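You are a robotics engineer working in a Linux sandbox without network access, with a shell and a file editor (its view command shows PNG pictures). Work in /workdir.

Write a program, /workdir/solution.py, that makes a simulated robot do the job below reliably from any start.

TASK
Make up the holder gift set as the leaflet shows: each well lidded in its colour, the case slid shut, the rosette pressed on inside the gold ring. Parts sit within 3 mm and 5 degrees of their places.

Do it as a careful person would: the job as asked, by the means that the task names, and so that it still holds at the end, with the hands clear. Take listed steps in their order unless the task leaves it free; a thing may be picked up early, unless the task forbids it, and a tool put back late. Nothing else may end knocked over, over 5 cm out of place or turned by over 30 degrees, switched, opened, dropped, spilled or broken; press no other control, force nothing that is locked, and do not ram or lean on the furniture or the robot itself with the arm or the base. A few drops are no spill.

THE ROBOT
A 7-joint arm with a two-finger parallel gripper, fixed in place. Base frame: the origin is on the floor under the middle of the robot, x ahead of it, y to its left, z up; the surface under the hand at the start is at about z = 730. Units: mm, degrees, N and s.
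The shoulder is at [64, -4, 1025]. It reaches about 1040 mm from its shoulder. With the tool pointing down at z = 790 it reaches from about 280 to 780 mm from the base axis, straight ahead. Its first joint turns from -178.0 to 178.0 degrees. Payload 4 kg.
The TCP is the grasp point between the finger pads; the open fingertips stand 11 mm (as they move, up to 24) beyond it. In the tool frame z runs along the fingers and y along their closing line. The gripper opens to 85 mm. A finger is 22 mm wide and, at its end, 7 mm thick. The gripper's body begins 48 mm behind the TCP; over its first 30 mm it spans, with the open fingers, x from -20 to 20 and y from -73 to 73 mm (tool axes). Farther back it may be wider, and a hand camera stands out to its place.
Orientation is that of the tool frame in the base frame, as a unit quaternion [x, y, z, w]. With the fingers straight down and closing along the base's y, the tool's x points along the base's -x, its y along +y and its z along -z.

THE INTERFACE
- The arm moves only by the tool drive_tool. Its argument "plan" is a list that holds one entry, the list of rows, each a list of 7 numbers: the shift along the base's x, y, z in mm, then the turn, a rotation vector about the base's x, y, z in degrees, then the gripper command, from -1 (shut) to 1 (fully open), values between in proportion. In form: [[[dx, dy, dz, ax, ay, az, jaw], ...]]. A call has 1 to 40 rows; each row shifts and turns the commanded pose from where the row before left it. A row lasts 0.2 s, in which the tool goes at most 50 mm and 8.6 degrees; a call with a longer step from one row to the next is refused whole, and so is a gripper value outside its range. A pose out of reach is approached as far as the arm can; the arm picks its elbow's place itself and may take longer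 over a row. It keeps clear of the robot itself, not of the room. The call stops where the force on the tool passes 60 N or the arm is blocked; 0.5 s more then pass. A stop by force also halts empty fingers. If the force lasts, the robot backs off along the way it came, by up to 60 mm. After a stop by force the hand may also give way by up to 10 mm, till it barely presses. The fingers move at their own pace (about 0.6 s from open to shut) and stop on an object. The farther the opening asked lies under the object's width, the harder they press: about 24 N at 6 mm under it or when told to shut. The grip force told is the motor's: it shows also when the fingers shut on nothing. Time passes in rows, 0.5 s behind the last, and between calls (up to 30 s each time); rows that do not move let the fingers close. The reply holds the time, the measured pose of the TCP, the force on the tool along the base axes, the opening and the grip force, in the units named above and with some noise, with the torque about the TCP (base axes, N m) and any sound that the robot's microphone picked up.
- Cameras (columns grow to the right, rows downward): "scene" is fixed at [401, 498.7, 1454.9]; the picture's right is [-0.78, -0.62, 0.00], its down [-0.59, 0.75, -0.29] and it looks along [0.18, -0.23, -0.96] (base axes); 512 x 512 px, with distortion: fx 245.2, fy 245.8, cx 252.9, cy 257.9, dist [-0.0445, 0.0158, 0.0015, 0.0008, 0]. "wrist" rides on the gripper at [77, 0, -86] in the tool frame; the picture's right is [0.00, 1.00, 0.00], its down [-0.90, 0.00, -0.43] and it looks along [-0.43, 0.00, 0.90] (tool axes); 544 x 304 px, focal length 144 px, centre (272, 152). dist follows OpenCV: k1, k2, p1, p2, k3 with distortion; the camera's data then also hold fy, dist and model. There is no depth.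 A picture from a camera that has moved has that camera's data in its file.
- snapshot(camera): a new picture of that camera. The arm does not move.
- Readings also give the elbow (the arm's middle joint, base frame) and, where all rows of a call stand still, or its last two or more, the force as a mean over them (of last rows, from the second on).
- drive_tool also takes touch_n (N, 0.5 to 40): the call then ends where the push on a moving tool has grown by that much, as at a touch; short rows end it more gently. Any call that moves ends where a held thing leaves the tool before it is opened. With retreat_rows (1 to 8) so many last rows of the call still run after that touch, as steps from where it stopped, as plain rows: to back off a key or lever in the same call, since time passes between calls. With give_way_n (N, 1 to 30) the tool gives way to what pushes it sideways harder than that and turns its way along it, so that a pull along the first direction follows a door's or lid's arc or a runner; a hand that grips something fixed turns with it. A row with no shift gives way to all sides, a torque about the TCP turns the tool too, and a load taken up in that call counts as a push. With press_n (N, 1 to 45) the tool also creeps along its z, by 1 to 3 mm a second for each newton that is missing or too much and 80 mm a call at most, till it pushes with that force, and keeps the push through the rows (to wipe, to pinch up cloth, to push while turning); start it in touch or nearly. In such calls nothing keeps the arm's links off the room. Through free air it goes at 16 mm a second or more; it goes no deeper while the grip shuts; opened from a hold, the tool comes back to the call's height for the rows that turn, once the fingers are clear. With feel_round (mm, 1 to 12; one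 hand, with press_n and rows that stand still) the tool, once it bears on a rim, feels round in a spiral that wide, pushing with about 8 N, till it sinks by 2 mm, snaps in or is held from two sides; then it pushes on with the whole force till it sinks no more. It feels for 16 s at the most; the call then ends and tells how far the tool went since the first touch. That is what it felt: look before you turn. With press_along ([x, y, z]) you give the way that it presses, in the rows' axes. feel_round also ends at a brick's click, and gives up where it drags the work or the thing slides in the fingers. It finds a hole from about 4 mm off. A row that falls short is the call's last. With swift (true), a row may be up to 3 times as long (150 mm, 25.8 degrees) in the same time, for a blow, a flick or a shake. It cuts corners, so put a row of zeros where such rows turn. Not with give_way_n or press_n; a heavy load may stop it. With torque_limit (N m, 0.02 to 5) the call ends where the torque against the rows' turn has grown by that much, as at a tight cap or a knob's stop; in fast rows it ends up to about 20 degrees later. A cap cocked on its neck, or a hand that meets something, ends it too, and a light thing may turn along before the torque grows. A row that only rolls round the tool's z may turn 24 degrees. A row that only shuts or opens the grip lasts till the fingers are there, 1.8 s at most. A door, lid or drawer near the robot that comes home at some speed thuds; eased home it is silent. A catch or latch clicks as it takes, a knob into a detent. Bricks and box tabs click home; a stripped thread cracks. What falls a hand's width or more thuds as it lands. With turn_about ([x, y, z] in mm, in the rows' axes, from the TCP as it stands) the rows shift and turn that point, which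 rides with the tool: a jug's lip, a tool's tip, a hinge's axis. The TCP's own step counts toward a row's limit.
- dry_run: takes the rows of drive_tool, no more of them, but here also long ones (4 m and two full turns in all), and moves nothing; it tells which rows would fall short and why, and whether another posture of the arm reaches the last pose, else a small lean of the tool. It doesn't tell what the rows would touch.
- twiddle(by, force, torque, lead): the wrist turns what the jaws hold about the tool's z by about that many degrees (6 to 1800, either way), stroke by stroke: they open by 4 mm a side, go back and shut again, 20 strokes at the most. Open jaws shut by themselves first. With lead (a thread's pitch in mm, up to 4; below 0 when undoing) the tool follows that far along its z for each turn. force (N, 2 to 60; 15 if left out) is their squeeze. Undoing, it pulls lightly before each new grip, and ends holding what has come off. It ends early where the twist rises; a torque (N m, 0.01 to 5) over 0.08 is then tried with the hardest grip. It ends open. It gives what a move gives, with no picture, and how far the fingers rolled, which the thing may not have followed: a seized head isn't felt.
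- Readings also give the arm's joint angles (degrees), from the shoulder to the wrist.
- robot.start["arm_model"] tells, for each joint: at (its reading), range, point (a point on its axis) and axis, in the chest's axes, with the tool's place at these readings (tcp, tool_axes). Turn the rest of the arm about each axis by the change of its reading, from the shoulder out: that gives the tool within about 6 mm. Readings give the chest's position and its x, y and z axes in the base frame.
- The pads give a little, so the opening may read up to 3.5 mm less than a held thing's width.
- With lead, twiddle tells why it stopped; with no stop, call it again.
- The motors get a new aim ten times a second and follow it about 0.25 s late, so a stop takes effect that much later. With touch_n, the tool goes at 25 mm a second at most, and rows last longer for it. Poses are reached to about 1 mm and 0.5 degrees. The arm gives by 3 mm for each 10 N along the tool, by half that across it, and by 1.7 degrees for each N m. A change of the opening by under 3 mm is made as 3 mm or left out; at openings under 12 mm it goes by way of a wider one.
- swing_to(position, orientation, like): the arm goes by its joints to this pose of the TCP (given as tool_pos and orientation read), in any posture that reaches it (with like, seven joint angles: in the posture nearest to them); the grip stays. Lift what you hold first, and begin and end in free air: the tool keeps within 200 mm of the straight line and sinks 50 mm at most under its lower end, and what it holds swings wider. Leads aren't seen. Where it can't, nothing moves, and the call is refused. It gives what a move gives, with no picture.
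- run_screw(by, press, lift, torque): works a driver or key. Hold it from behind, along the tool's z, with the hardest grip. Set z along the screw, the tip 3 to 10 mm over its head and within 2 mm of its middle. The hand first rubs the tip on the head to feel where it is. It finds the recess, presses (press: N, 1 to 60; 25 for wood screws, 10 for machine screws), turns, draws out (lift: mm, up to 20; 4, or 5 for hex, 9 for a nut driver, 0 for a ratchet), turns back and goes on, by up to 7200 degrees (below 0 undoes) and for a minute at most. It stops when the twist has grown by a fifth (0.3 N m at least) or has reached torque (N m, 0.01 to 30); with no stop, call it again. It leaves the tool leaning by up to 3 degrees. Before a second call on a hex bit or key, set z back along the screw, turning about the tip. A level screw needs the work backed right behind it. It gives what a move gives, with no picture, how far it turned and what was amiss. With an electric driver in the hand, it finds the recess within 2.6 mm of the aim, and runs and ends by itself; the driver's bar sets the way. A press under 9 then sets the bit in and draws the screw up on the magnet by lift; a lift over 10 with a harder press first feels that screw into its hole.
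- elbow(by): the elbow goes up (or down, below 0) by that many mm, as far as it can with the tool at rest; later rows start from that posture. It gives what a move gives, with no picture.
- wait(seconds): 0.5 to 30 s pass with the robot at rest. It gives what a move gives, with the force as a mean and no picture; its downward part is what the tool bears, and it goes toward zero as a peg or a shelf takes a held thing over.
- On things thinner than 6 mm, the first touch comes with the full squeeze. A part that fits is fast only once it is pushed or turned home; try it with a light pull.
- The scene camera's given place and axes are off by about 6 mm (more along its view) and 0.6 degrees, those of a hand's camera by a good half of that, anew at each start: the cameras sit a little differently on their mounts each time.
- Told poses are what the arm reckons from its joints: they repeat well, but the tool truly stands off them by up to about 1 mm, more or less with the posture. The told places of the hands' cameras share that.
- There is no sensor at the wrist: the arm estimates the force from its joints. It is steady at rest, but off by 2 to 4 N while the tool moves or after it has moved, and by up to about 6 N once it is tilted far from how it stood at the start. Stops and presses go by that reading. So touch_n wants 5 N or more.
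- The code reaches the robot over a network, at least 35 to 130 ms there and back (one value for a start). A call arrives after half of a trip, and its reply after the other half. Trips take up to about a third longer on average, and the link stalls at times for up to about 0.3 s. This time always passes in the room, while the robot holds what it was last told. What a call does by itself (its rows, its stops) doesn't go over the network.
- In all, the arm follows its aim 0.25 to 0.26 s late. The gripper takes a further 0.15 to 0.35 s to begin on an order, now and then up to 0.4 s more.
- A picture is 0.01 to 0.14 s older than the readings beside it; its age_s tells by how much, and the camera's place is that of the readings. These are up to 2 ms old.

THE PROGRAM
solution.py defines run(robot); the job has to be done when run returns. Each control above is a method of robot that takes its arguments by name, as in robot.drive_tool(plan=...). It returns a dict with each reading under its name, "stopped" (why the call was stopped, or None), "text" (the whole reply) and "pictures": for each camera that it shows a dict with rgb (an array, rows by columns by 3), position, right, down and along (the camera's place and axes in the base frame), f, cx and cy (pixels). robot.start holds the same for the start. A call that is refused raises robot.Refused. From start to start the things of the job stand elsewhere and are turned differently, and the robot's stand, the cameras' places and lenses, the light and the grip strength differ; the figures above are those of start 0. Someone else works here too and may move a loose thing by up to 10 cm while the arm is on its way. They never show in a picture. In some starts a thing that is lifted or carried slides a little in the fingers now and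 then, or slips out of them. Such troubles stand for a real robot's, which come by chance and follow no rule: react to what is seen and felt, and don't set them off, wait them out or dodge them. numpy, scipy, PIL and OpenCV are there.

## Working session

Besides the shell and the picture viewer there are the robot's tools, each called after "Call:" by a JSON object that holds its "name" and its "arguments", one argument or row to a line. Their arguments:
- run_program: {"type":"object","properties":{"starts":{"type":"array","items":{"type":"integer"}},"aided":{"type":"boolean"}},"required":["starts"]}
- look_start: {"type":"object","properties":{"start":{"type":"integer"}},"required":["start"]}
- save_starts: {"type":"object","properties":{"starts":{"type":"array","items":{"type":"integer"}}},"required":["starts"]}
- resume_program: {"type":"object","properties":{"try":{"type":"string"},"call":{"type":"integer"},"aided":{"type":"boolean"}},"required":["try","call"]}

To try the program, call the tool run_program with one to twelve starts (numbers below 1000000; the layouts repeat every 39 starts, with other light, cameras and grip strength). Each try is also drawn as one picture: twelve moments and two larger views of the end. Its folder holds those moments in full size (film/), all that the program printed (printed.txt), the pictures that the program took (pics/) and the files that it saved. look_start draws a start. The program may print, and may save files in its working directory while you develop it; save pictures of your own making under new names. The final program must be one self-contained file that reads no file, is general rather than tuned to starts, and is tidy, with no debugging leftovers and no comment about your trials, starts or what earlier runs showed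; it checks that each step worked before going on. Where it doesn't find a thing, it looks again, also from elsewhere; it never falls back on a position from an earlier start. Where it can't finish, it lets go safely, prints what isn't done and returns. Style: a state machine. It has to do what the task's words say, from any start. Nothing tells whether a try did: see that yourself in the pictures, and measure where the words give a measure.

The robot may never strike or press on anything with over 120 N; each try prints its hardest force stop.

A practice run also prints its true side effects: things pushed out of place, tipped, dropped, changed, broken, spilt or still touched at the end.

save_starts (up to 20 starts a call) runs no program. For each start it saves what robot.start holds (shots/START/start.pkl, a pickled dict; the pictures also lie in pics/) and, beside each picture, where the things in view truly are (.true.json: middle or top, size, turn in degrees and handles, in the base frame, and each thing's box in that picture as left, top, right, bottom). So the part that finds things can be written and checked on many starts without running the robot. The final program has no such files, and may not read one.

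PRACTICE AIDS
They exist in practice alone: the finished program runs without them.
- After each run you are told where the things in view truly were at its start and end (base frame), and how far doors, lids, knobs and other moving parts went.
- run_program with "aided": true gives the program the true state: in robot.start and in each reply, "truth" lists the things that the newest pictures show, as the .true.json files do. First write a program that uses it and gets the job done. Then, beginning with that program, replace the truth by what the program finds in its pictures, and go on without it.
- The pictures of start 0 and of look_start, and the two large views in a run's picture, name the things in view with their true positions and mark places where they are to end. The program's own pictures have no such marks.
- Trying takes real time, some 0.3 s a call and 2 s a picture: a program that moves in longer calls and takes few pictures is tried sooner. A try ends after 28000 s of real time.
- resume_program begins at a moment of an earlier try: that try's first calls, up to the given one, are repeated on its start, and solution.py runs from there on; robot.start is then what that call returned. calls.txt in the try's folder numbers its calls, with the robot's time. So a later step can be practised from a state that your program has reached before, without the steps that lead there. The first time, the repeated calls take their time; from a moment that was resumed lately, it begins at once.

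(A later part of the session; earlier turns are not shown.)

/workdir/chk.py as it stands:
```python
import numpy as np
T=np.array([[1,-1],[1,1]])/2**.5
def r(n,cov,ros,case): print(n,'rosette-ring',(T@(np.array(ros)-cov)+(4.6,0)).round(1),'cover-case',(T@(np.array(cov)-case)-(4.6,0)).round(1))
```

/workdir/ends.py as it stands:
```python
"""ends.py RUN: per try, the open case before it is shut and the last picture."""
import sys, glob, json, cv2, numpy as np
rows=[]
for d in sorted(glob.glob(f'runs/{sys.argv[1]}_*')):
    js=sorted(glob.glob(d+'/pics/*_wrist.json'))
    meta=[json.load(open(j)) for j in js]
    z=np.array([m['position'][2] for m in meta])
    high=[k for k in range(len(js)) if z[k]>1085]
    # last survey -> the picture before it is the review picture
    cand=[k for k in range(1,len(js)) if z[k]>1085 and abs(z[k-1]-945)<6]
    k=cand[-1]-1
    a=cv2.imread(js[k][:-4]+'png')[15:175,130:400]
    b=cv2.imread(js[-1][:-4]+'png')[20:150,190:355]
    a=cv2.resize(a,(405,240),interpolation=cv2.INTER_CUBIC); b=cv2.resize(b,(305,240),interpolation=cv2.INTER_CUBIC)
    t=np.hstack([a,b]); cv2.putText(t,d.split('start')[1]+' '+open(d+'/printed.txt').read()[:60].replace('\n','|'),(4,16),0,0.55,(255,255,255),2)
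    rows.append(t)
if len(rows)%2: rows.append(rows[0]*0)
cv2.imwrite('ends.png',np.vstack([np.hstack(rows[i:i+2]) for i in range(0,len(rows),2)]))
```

Call:
{"name": "run_program", "arguments": {
  "starts": [9009,9010,9011,9012,9013,9014,9015,9016,9017,9018,9041,9043]
}}

```text
start 9009: the program ran to its end; ended at 515 s after 302 calls; force stops 0; side effects: none; picture: runs/115_start9009/film.png
truly, at the start (base frame, mm): waxed holder block middle [269.0, 385.0, 746.0], turned 146.0 degrees; waxed holder block middle [337.0, 441.0, 746.0], turned -63.0 degrees; waxed holder block middle [385.0, 333.0, 746.0], turned 45.0 degrees; knobbed lid middle [370.0, 225.0, 743.0], turned -47.0 degrees; knobbed lid middle [425.0, 268.0, 743.0], turned -69.0 degrees; knobbed lid middle [493.0, 178.0, 743.0], turned -51.0 degrees; knobbed lid middle [346.0, 550.0, 743.0], turned 76.0 degrees; knobbed lid middle [490.0, 302.0, 743.0], turned 153.0 degrees; knobbed lid middle [532.0, 249.0, 743.0], turned -58.0 degrees; sliding fretwork lid middle [681.0, 110.0, 747.0], turned -176.0 degrees; stick-on rosette middle [212.0, 541.0, 740.0], turned 119.0 degrees; wooden collar middle [136.0, 590.0, 754.0], turned -49.0 degrees; narrow ribbon reel middle [95.0, 631.0, 763.0], turned 130.0 degrees; narrow ribbon reel middle [54.0, 672.0, 763.0], turned 130.0 degrees; narrow ribbon reel middle [13.0, 713.0, 763.0], turned 130.0 degrees
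truly, at the end (base frame, mm): waxed holder block middle [610.0, 342.0, 752.0], turned 45.0 degrees; waxed holder block middle [511.0, 440.0, 752.0], turned 45.0 degrees; knobbed lid middle [594.0, 326.0, 775.0], turned -46.0 degrees; knobbed lid middle [496.0, 425.0, 775.0], turned -54.0 degrees; knobbed lid middle [625.0, 357.0, 775.0], turned 153.0 degrees; knobbed lid middle [526.0, 455.0, 775.0], turned -43.0 degrees; sliding fretwork lid middle [563.0, 389.0, 802.0], turned -45.0 degrees; stick-on rosette middle [561.0, 392.0, 806.0], turned -47.0 degrees; presentation case middle [560.0, 392.0, 766.0], turned -45.0 degrees; leaflet middle [832.0, 474.0, 863.0], turned -30.0 degrees

start 9010: the program ran to its end; ended at 574 s after 335 calls; force stops 0; side effects: none; picture: runs/115_start9010/film.png
truly, at the start (base frame, mm): waxed holder block middle [335.0, 411.0, 746.0], turned 48.0 degrees; waxed holder block middle [423.0, 553.0, 746.0], turned -149.0 degrees; waxed holder block middle [365.0, 302.0, 746.0], turned -152.0 degrees; knobbed lid middle [404.0, 210.0, 743.0], turned -68.0 degrees; knobbed lid middle [642.0, 130.0, 743.0], turned -174.0 degrees; knobbed lid middle [528.0, 185.0, 743.0], turned -56.0 degrees; knobbed lid middle [433.0, 450.0, 743.0], turned 154.0 degrees; knobbed lid middle [705.0, 194.0, 743.0], turned 51.0 degrees; knobbed lid middle [520.0, 49.0, 743.0], turned 55.0 degrees; sliding fretwork lid middle [713.0, 10.0, 748.0], turned -136.0 degrees; stick-on rosette middle [164.0, 426.0, 740.0], turned -107.0 degrees; presentation case middle [561.0, 320.0, 766.0], turned -45.0 degrees
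truly, at the end (base frame, mm): waxed holder block middle [610.0, 271.0, 752.0], turned 45.0 degrees; waxed holder block middle [561.0, 320.0, 752.0], turned -135.0 degrees; waxed holder block middle [511.0, 370.0, 752.0], turned -135.0 degrees; knobbed lid middle [527.0, 385.0, 775.0], turned -54.0 degrees; knobbed lid middle [496.0, 354.0, 775.0], turned 154.0 degrees; knobbed lid middle [626.0, 285.0, 775.0], turned 65.0 degrees; knobbed lid middle [596.0, 255.0, 775.0], turned 85.0 degrees; sliding fretwork lid middle [562.0, 317.0, 802.0], turned -45.0 degrees; stick-on rosette middle [560.0, 321.0, 806.0], turned 80.0 degrees; presentation case middle [559.0, 320.0, 766.0], turned -45.0 degrees; leaflet middle [803.0, 411.0, 863.0], turned -49.0 degrees

start 9011: the program ran to its end; ended at 582 s after 324 calls; force stops 0; side effects: none; picture: runs/115_start9011/film.png
truly, at the start (base frame, mm): waxed holder block middle [265.0, 394.0, 746.0], turned -45.0 degrees; waxed holder block middle [180.0, 595.0, 746.0], turned -6.0 degrees; waxed holder block middle [271.0, 222.0, 746.0], turned -126.0 degrees; knobbed lid middle [348.0, 170.0, 743.0], turned 3.0 degrees; knobbed lid middle [366.0, 442.0, 743.0], turned -146.0 degrees; knobbed lid middle [438.0, 75.0, 743.0], turned 38.0 degrees; knobbed lid middle [426.0, 232.0, 743.0], turned -122.0 degrees; knobbed lid middle [480.0, 135.0, 743.0], turned 103.0 degrees; knobbed lid middle [583.0, 159.0, 743.0], turned 14.0 degrees; sliding fretwork lid middle [685.0, -18.0, 748.0], turned 93.0 degrees; stick-on rosette middle [324.0, 579.0, 740.0], turned 131.0 degrees; presentation case middle [490.0, 320.0, 766.0], turned -45.0 degrees
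truly, at the end (base frame, mm): waxed holder block middle [540.0, 272.0, 752.0], turned 45.0 degrees; waxed holder block middle [440.0, 370.0, 752.0], turned -135.0 degrees; knobbed lid middle [455.0, 385.0, 775.0], turned 18.0 degrees; knobbed lid middle [425.0, 355.0, 775.0], turned 153.0 degrees; knobbed lid middle [555.0, 287.0, 775.0], turned 118.0 degrees; knobbed lid middle [524.0, 257.0, 775.0], turned 30.0 degrees; sliding fretwork lid middle [494.0, 319.0, 802.0], turned -45.0 degrees; stick-on rosette middle [489.0, 321.0, 806.0], turned -63.0 degrees; presentation case middle [490.0, 322.0, 766.0], turned -45.0 degrees; leaflet middle [724.0, 398.0, 863.0], turned -41.0 degrees

start 9012: the program ran to its end; ended at 603 s after 337 calls; force stops 0; side effects: none; picture: runs/115_start9012/film.png
truly, at the start (base frame, mm): waxed holder block middle [228.0, 536.0, 746.0], turned -173.0 degrees; waxed holder block middle [399.0, 515.0, 746.0], turned 164.0 degrees; waxed holder block middle [352.0, 394.0, 746.0], turned 103.0 degrees; knobbed lid middle [707.0, 263.0, 743.0], turned 78.0 degrees; knobbed lid middle [513.0, 204.0, 743.0], turned -136.0 degrees; knobbed lid middle [552.0, 143.0, 743.0], turned 123.0 degrees; knobbed lid middle [572.0, 657.0, 743.0], turned -143.0 degrees; knobbed lid middle [515.0, 317.0, 743.0], turned -71.0 degrees; knobbed lid middle [442.0, 286.0, 743.0], turned -61.0 degrees; sliding fretwork lid middle [783.0, 109.0, 749.0], turned 82.0 degrees; stick-on rosette middle [380.0, 652.0, 740.0], turned -43.0 degrees; presentation case middle [596.0, 426.0, 766.0], turned -45.0 degrees
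truly, at the end (base frame, mm): waxed holder block middle [547.0, 477.0, 752.0], turned -135.0 degrees; waxed holder block middle [646.0, 378.0, 752.0], turned 45.0 degrees; knobbed lid middle [631.0, 362.0, 775.0], turned 93.0 degrees; knobbed lid middle [661.0, 393.0, 775.0], turned 138.0 degrees; knobbed lid middle [533.0, 463.0, 775.0], turned -145.0 degrees; knobbed lid middle [563.0, 492.0, 775.0], turned -47.0 degrees; sliding fretwork lid middle [599.0, 424.0, 802.0], turned -45.0 degrees; stick-on rosette middle [596.0, 428.0, 806.0], turned -48.0 degrees; presentation case middle [596.0, 427.0, 766.0], turned -45.0 degrees; leaflet middle [859.0, 506.0, 863.0], turned -40.0 degrees

start 9013: the program ran to its end; ended at 540 s after 301 calls; force stops 0; side effects: none; picture: runs/115_start9013/film.png
truly, at the start (base frame, mm): waxed holder block middle [181.0, 561.0, 746.0], turned 13.0 degrees; waxed holder block middle [200.0, 300.0, 746.0], turned 72.0 degrees; waxed holder block middle [274.0, 250.0, 746.0], turned 37.0 degrees; knobbed lid middle [595.0, 152.0, 743.0], turned 99.0 degrees; knobbed lid middle [448.0, 13.0, 743.0], turned 126.0 degrees; knobbed lid middle [393.0, 146.0, 743.0], turned -32.0 degrees; knobbed lid middle [377.0, 243.0, 743.0], turned -17.0 degrees; knobbed lid middle [272.0, 414.0, 743.0], turned -55.0 degrees; knobbed lid middle [484.0, 124.0, 743.0], turned -56.0 degrees; sliding fretwork lid middle [626.0, -68.0, 753.0], turned 137.0 degrees; stick-on rosette middle [361.0, 513.0, 740.0], turned 78.0 degrees; wooden collar middle [65.0, 519.0, 754.0], turned -49.0 degrees; presentation case middle [490.0, 320.0, 766.0], turned -45.0 degrees; narrow ribbon reel middle [24.0, 560.0, 763.0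], turned 130.0 degrees; narrow ribbon reel middle [-17.0, 601.0, 763.0], turned 130.0 degrees
truly, at the end (base frame, mm): waxed holder block middle [539.0, 271.0, 752.0], turned 45.0 degrees; waxed holder block middle [439.0, 369.0, 752.0], turned 45.0 degrees; knobbed lid middle [455.0, 384.0, 775.0], turned 128.0 degrees; knobbed lid middle [424.0, 354.0, 775.0], turned -2.0 degrees; knobbed lid middle [554.0, 285.0, 775.0], turned -85.0 degrees; knobbed lid middle [524.0, 255.0, 775.0], turned -42.0 degrees; sliding fretwork lid middle [492.0, 318.0, 802.0], turned -45.0 degrees; stick-on rosette middle [490.0, 323.0, 806.0], turned -92.0 degrees; presentation case middle [489.0, 321.0, 766.0], turned -45.0 degrees; leaflet middle [723.0, 492.0, 863.0], turned -48.0 degrees

start 9014: the program ran to its end; ended at 528 s after 305 calls; force stops 0; side effects: none; picture: runs/115_start9014/film.png
truly, at the start (base frame, mm): waxed holder block middle [308.0, 493.0, 746.0], turned 106.0 degrees; waxed holder block middle [270.0, 355.0, 746.0], turned 15.0 degrees; waxed holder block middle [404.0, 417.0, 746.0], turned 19.0 degrees; knobbed lid middle [142.0, 349.0, 743.0], turned 27.0 degrees; knobbed lid middle [488.0, 171.0, 743.0], turned -126.0 degrees; knobbed lid middle [475.0, 47.0, 743.0], turned -69.0 degrees; knobbed lid middle [410.0, 115.0, 743.0], turned 153.0 degrees; knobbed lid middle [612.0, 107.0, 743.0], turned -153.0 degrees; knobbed lid middle [532.0, 92.0, 743.0], turned -61.0 degrees; sliding fretwork lid middle [721.0, -60.0, 750.0], turned -159.0 degrees; stick-on rosette middle [320.0, 280.0, 740.0], turned -68.0 degrees; presentation case middle [525.0, 285.0, 766.0], turned -45.0 degrees
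truly, at the end (base frame, mm): waxed holder block middle [475.0, 334.0, 752.0], turned 45.0 degrees; waxed holder block middle [575.0, 236.0, 752.0], turned 45.0 degrees; knobbed lid middle [491.0, 348.0, 775.0], turned -3.0 degrees; knobbed lid middle [460.0, 319.0, 775.0], turned -112.0 degrees; knobbed lid middle [591.0, 251.0, 775.0], turned -138.0 degrees; knobbed lid middle [561.0, 221.0, 775.0], turned -47.0 degrees; sliding fretwork lid middle [529.0, 283.0, 802.0], turned -45.0 degrees; stick-on rosette middle [524.0, 285.0, 806.0], turned 98.0 degrees; presentation case middle [525.0, 286.0, 766.0], turned -45.0 degrees; leaflet middle [749.0, 458.0, 863.0], turned -53.0 degrees

start 9015: the program ran to its end; ended at 629 s after 374 calls; force stops 0; side effects: none; picture: runs/115_start9015/film.png
truly, at the start (base frame, mm): waxed holder block middle [438.0, 533.0, 746.0], turned -131.0 degrees; waxed holder block middle [362.0, 454.0, 746.0], turned 135.0 degrees; waxed holder block middle [421.0, 388.0, 746.0], turned 46.0 degrees; knobbed lid middle [384.0, 305.0, 743.0], turned -138.0 degrees; knobbed lid middle [444.0, 279.0, 743.0], turned -43.0 degrees; knobbed lid middle [488.0, 229.0, 743.0], turned -49.0 degrees; knobbed lid middle [498.0, 355.0, 743.0], turned -54.0 degrees; knobbed lid middle [563.0, 304.0, 743.0], turned -51.0 degrees; knobbed lid middle [589.0, 232.0, 743.0], turned -40.0 degrees; sliding fretwork lid middle [730.0, 108.0, 752.0], turned -13.0 degrees; stick-on rosette middle [296.0, 374.0, 740.0], turned -124.0 degrees; wooden collar middle [171.0, 625.0, 754.0], turned -49.0 degrees; presentation case middle [596.0, 426.0, 766.0], turned -45.0 degrees
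truly, at the end (base frame, mm): waxed holder block middle [545.0, 475.0, 752.0], turned 45.0 degrees; waxed holder block middle [645.0, 378.0, 752.0], turned 45.0 degrees; knobbed lid middle [561.0, 490.0, 775.0], turned -139.0 degrees; knobbed lid middle [530.0, 461.0, 775.0], turned -29.0 degrees; knobbed lid middle [660.0, 394.0, 775.0], turned -51.0 degrees; knobbed lid middle [630.0, 362.0, 775.0], turned -40.0 degrees; sliding fretwork lid middle [598.0, 423.0, 802.0], turned -45.0 degrees; stick-on rosette middle [594.0, 427.0, 806.0], turned -120.0 degrees; presentation case middle [595.0, 427.0, 766.0], turned -45.0 degrees; leaflet middle [705.0, 609.0, 863.0], turned -44.0 degrees

start 9016: the program ran to its end; ended at 559 s after 318 calls; force stops 0; side effects: none; picture: runs/115_start9016/film.png
truly, at the start (base frame, mm): waxed holder block middle [277.0, 317.0, 746.0], turned -106.0 degrees; waxed holder block middle [430.0, 147.0, 746.0], turned -137.0 degrees; waxed holder block middle [411.0, 253.0, 746.0], turned 45.0 degrees; knobbed lid middle [347.0, 527.0, 743.0], turned -18.0 degrees; knobbed lid middle [589.0, 93.0, 743.0], turned 70.0 degrees; knobbed lid middle [528.0, 195.0, 743.0], turned 7.0 degrees; knobbed lid middle [757.0, 110.0, 743.0], turned -71.0 degrees; knobbed lid middle [388.0, 407.0, 743.0], turned 131.0 degrees; knobbed lid middle [482.0, 82.0, 743.0], turned -114.0 degrees; sliding fretwork lid middle [744.0, -60.0, 752.0], turned -51.0 degrees; stick-on rosette middle [538.0, 561.0, 740.0], turned 142.0 degrees; presentation case middle [596.0, 285.0, 766.0], turned -45.0 degrees
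truly, at the end (base frame, mm): waxed holder block middle [645.0, 236.0, 752.0], turned -135.0 degrees; waxed holder block middle [545.0, 333.0, 752.0], turned 45.0 degrees; knobbed lid middle [561.0, 348.0, 775.0], turned -48.0 degrees; knobbed lid middle [530.0, 319.0, 774.0], turned -56.0 degrees; knobbed lid middle [659.0, 252.0, 775.0], turned 114.0 degrees; knobbed lid middle [629.0, 220.0, 774.0], turned -101.0 degrees; sliding fretwork lid middle [598.0, 282.0, 802.0], turned -45.0 degrees; stick-on rosette middle [596.0, 286.0, 806.0], turned -70.0 degrees; presentation case middle [595.0, 285.0, 766.0], turned -45.0 degrees; leaflet middle [790.0, 414.0, 863.0], turned -59.0 degrees

start 9017: the program ran to its end; ended at 528 s after 293 calls; force stops 0; side effects: none; picture: runs/115_start9017/film.png
truly, at the start (base frame, mm): waxed holder block middle [282.0, 416.0, 746.0], turned 167.0 degrees; waxed holder block middle [354.0, 358.0, 746.0], turned 45.0 degrees; waxed holder block middle [456.0, 556.0, 746.0], turned 54.0 degrees; knobbed lid middle [459.0, 221.0, 743.0], turned -15.0 degrees; knobbed lid middle [421.0, 318.0, 743.0], turned 80.0 degrees; knobbed lid middle [367.0, 267.0, 743.0], turned 150.0 degrees; knobbed lid middle [533.0, 272.0, 743.0], turned -129.0 degrees; knobbed lid middle [538.0, 112.0, 743.0], turned 42.0 degrees; knobbed lid middle [585.0, 157.0, 743.0], turned 71.0 degrees; sliding fretwork lid middle [705.0, 64.0, 743.0], turned 38.0 degrees; stick-on rosette middle [393.0, 484.0, 740.0], turned 42.0 degrees
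truly, at the end (base frame, mm): waxed holder block middle [645.0, 306.0, 752.0], turned 45.0 degrees; waxed holder block middle [546.0, 405.0, 752.0], turned 45.0 degrees; knobbed lid middle [561.0, 420.0, 775.0], turned -1.0 degrees; knobbed lid middle [532.0, 389.0, 775.0], turned -114.0 degrees; knobbed lid middle [660.0, 320.0, 774.0], turned 56.0 degrees; knobbed lid middle [631.0, 290.0, 775.0], turned 87.0 degrees; sliding fretwork lid middle [599.0, 353.0, 802.0], turned -45.0 degrees; stick-on rosette middle [597.0, 356.0, 806.0], turned -134.0 degrees; presentation case middle [595.0, 356.0, 766.0], turned -45.0 degrees; leaflet middle [780.0, 486.0, 863.0], turned -46.0 degrees

start 9018: the program ran to its end; ended at 539 s after 306 calls; force stops 0; side effects: none; picture: runs/115_start9018/film.png
truly, at the start (base frame, mm): waxed holder block middle [305.0, 423.0, 746.0], turned -146.0 degrees; waxed holder block middle [454.0, 553.0, 746.0], turned -135.0 degrees; waxed holder block middle [331.0, 341.0, 746.0], turned 50.0 degrees; knobbed lid middle [429.0, 295.0, 743.0], turned 180.0 degrees; knobbed lid middle [474.0, 166.0, 743.0], turned 9.0 degrees; knobbed lid middle [589.0, 189.0, 743.0], turned 62.0 degrees; knobbed lid middle [189.0, 489.0, 743.0], turned -98.0 degrees; knobbed lid middle [514.0, 245.0, 743.0], turned 140.0 degrees; knobbed lid middle [745.0, 264.0, 743.0], turned -69.0 degrees; sliding fretwork lid middle [775.0, 66.0, 748.0], turned -153.0 degrees; stick-on rosette middle [335.0, 577.0, 740.0], turned 135.0 degrees
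truly, at the end (base frame, mm): waxed holder block middle [510.0, 440.0, 752.0], turned -135.0 degrees; waxed holder block middle [609.0, 342.0, 752.0], turned -134.0 degrees; knobbed lid middle [526.0, 454.0, 775.0], turned -180.0 degrees; knobbed lid middle [495.0, 424.0, 775.0], turned 39.0 degrees; knobbed lid middle [625.0, 358.0, 775.0], turned 143.0 degrees; knobbed lid middle [594.0, 326.0, 774.0], turned -56.0 degrees; sliding fretwork lid middle [562.0, 388.0, 802.0], turned -45.0 degrees; stick-on rosette middle [558.0, 390.0, 806.0], turned -40.0 degrees; presentation case middle [559.0, 391.0, 766.0], turned -45.0 degrees; leaflet middle [802.0, 520.0, 863.0], turned -55.0 degrees

start 9041: the program ran to its end; ended at 519 s after 292 calls; force stops 0; side effects: none; picture: runs/115_start9041/film.png
truly, at the start (base frame, mm): waxed holder block middle [453.0, 304.0, 746.0], turned 129.0 degrees; waxed holder block middle [263.0, 630.0, 746.0], turned -44.0 degrees; waxed holder block middle [449.0, 617.0, 746.0], turned 87.0 degrees; knobbed lid middle [259.0, 389.0, 743.0], turned 146.0 degrees; knobbed lid middle [571.0, 209.0, 743.0], turned 84.0 degrees; knobbed lid middle [484.0, 182.0, 743.0], turned -37.0 degrees; knobbed lid middle [317.0, 313.0, 743.0], turned 114.0 degrees; knobbed lid middle [420.0, 517.0, 743.0], turned -115.0 degrees; knobbed lid middle [733.0, 296.0, 743.0], turned 128.0 degrees; sliding fretwork lid middle [713.0, 15.0, 753.0], turned 141.0 degrees; stick-on rosette middle [338.0, 545.0, 740.0], turned -26.0 degrees; presentation case middle [561.0, 391.0, 766.0], turned -45.0 degrees
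truly, at the end (base frame, mm): waxed holder block middle [511.0, 441.0, 752.0], turned -135.0 degrees; waxed holder block middle [610.0, 343.0, 752.0], turned 45.0 degrees; knobbed lid middle [526.0, 457.0, 775.0], turned 130.0 degrees; knobbed lid middle [496.0, 426.0, 775.0], turned 115.0 degrees; knobbed lid middle [626.0, 359.0, 775.0], turned -145.0 degrees; knobbed lid middle [595.0, 329.0, 775.0], turned 128.0 degrees; sliding fretwork lid middle [564.0, 389.0, 802.0], turned -45.0 degrees; stick-on rosette middle [561.0, 394.0, 806.0], turned 137.0 degrees; presentation case middle [560.0, 392.0, 766.0], turned -45.0 degrees; leaflet middle [831.0, 450.0, 863.0], turned -52.0 degrees

start 9043: the program ran to its end; ended at 641 s after 347 calls; force stops 0; side effects: none; picture: runs/115_start9043/film.png
truly, at the start (base frame, mm): waxed holder block middle [361.0, 399.0, 746.0], turned 160.0 degrees; waxed holder block middle [418.0, 278.0, 746.0], turned 45.0 degrees; waxed holder block middle [491.0, 246.0, 746.0], turned -151.0 degrees; knobbed lid middle [314.0, 316.0, 743.0], turned 140.0 degrees; knobbed lid middle [637.0, 93.0, 743.0], turned -30.0 degrees; knobbed lid middle [589.0, 39.0, 743.0], turned -91.0 degrees; knobbed lid middle [420.0, 499.0, 743.0], turned 89.0 degrees; knobbed lid middle [542.0, 189.0, 743.0], turned -120.0 degrees; knobbed lid middle [771.0, 95.0, 743.0], turned -18.0 degrees; sliding fretwork lid middle [857.0, -72.0, 749.0], turned 85.0 degrees; stick-on rosette middle [584.0, 526.0, 740.0], turned -172.0 degrees; wooden collar middle [242.0, 484.0, 754.0], turned -49.0 degrees; narrow ribbon reel middle [201.0, 525.0, 763.0], turned 130.0 degrees; narrow ribbon reel middle [160.0, 566.0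, 763.0], turned 130.0 degrees; presentation case middle [667.0, 285.0, 766.0], turned -45.0 degrees; narrow ribbon reel middle [119.0, 607.0, 763.0], turned 130.0 degrees
truly, at the end (base frame, mm): waxed holder block middle [715.0, 236.0, 752.0], turned -135.0 degrees; waxed holder block middle [616.0, 334.0, 752.0], turned -135.0 degrees; knobbed lid middle [632.0, 349.0, 775.0], turned 130.0 degrees; knobbed lid middle [602.0, 318.0, 775.0], turned 63.0 degrees; knobbed lid middle [732.0, 251.0, 775.0], turned -120.0 degrees; knobbed lid middle [700.0, 221.0, 775.0], turned -4.0 degrees; sliding fretwork lid middle [670.0, 282.0, 802.0], turned -45.0 degrees; stick-on rosette middle [667.0, 285.0, 806.0], turned 180.0 degrees; presentation case middle [666.0, 285.0, 766.0], turned -45.0 degrees; leaflet middle [883.0, 379.0, 863.0], turned -57.0 degrees
```

```bash
cd /workdir && python3 ends.py 115 && python3 -c "
from chk import r
r(9009,(563,389),(561,392),(560,392))
r(9010,(562,317),(560,321),(559,320))
r(9011,(494,319),(489,321),(490,322))
r(9012,(599,424),(596,428),(596,427))
r(9013,(492,318),(490,323),(489,321))
r(9014,(529,283),(524,285),(525,286))
r(9015,(598,423),(594,427),(595,427))
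r(9016,(598,282),(596,286),(595,285))
r(9017,(599,353),(597,356),(595,356))
r(9018,(562,388),(558,390),(559,391))
r(9041,(564,389),(561,394),(560,392))
r(9043,(670,282),(667,285),(666,285))
"; cat runs/115_*/printed.txt
```

```text
9009 rosette-ring [1.1 0.7] cover-case [-0.4  0. ]
9010 rosette-ring [0.4 1.4] cover-case [-0.4  0. ]
9011 rosette-ring [-0.3 -2.1] cover-case [0.3 0.7]
9012 rosette-ring [-0.3  0.7] cover-case [-0.4  0. ]
9013 rosette-ring [-0.3  2.1] cover-case [-0.4  0. ]
9014 rosette-ring [-0.3 -2.1] cover-case [0.3 0.7]
9015 rosette-ring [-1.1  0. ] cover-case [ 0.3 -0.7]
9016 rosette-ring [0.4 1.4] cover-case [-0.4  0. ]
9017 rosette-ring [1.1 0.7] cover-case [0.3 0.7]
9018 rosette-ring [ 0.4 -1.4] cover-case [-0.4  0. ]
9041 rosette-ring [-1.1  1.4] cover-case [0.3 0.7]
9043 rosette-ring [0.4 0. ] cover-case [0.3 0.7]
```

View /workdir/ends.png

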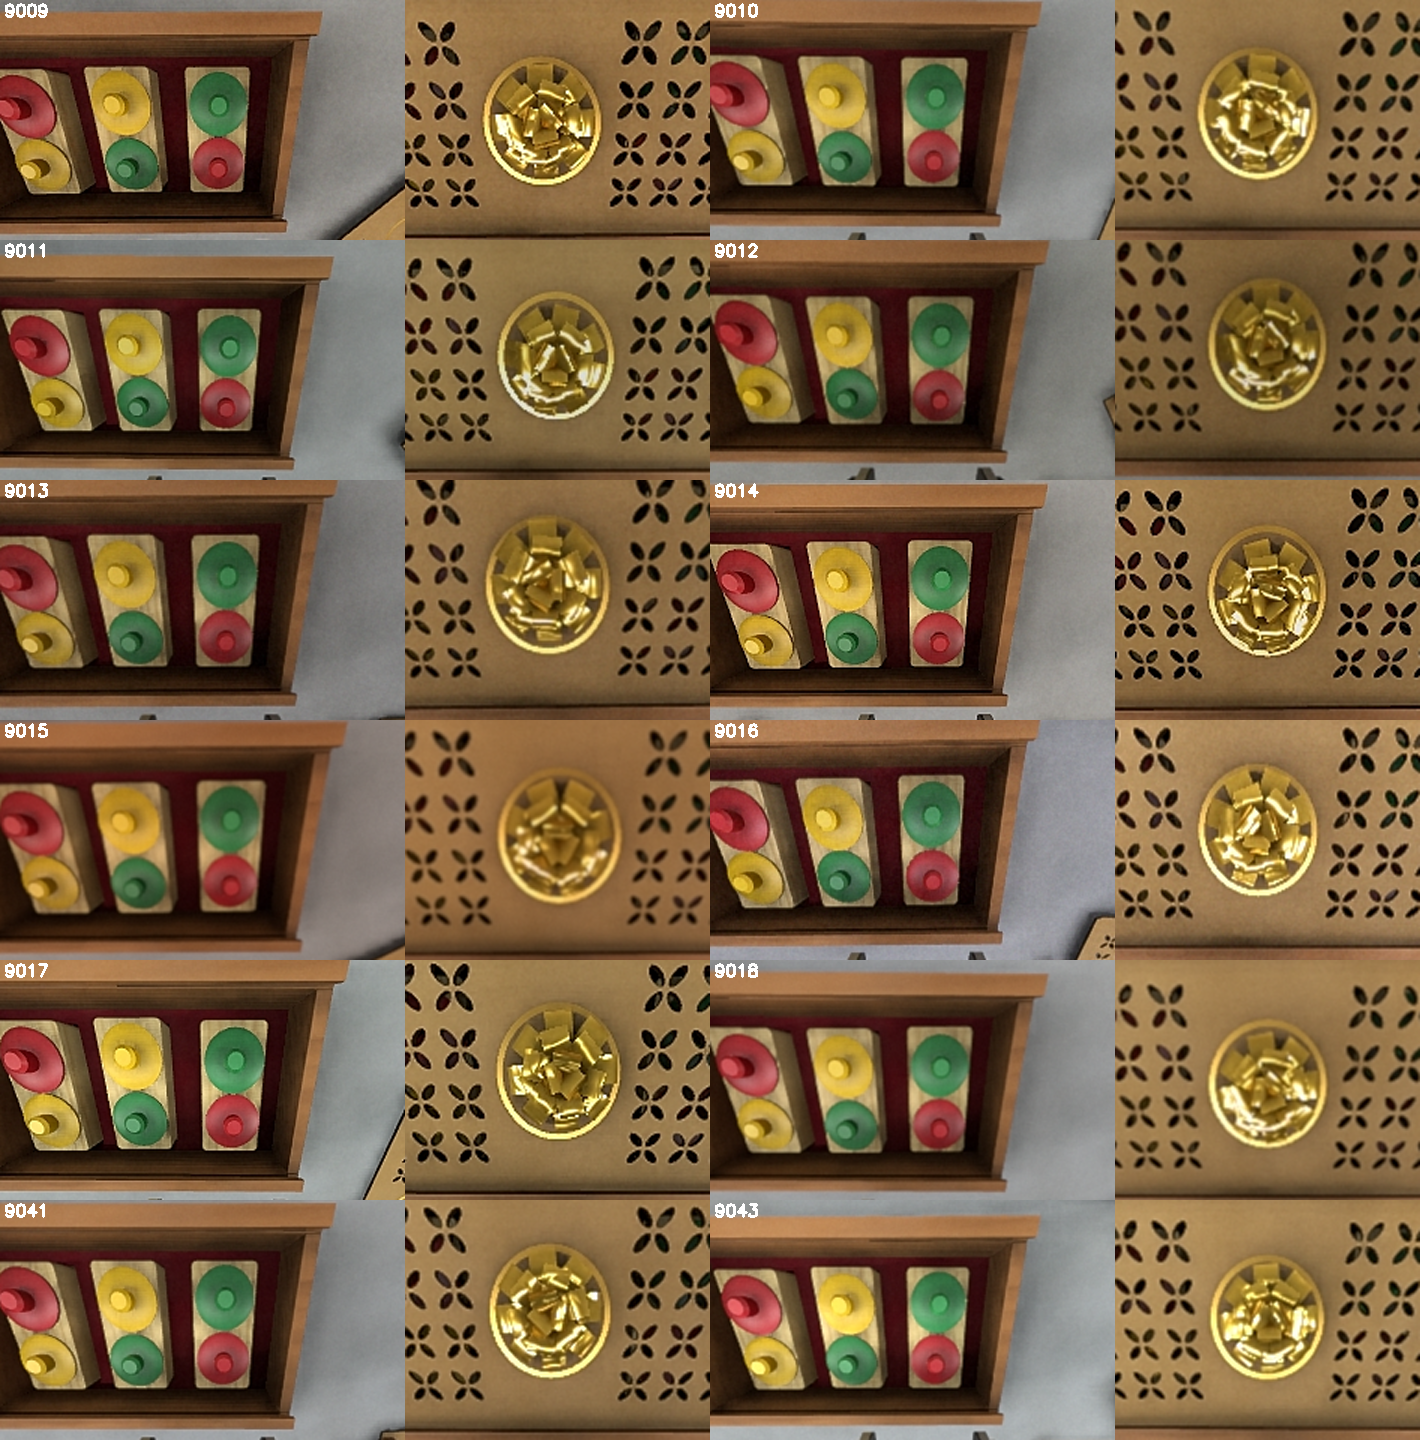

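```bash
cd /workdir; cmp solution.py final_v4.py && python3 -c "
from chk import r
r(8056,(565,390),(561,394),(561,392))
r(8057,(563,388),(559,391),(559,391))
r(8058,(564,460),(561,463),(560,463))
r(8059,(563,318),(560,322),(560,321))
r(8061,(563,389),(560,391),(560,392))
r(8062,(564,248),(561,252),(560,250))
r(8063,(670,353),(666,357),(666,356))
r(8064,(564,248),(562,250),(560,250))
r(8065,(599,353),(596,356),(596,357))
r(8069,(670,283),(667,286),(666,286))
"; python3 ends.py 105 && python3 -c "
import cv2; a=cv2.imread('ends.png'); cv2.imwrite('m.png',cv2.resize(a,None,fx=0.55,fy=0.55,interpolation=cv2.INTER_AREA))"
```

```text
8056 rosette-ring [-1.1  0. ] cover-case [-0.4  1.4]
8057 rosette-ring [-0.3 -0.7] cover-case [0.3 0.7]
8058 rosette-ring [0.4 0. ] cover-case [0.3 0.7]
8059 rosette-ring [-0.3  0.7] cover-case [-0.4  0. ]
8061 rosette-ring [ 1.1 -0.7] cover-case [-0.4  0. ]
8062 rosette-ring [-0.3  0.7] cover-case [-0.4  1.4]
8063 rosette-ring [-1.1  0. ] cover-case [0.3 0.7]
8064 rosette-ring [1.8 0. ] cover-case [-0.4  1.4]
8065 rosette-ring [0.4 0. ] cover-case [ 0.3 -0.7]
8069 rosette-ring [0.4 0. ] cover-case [0.3 0.7]
```

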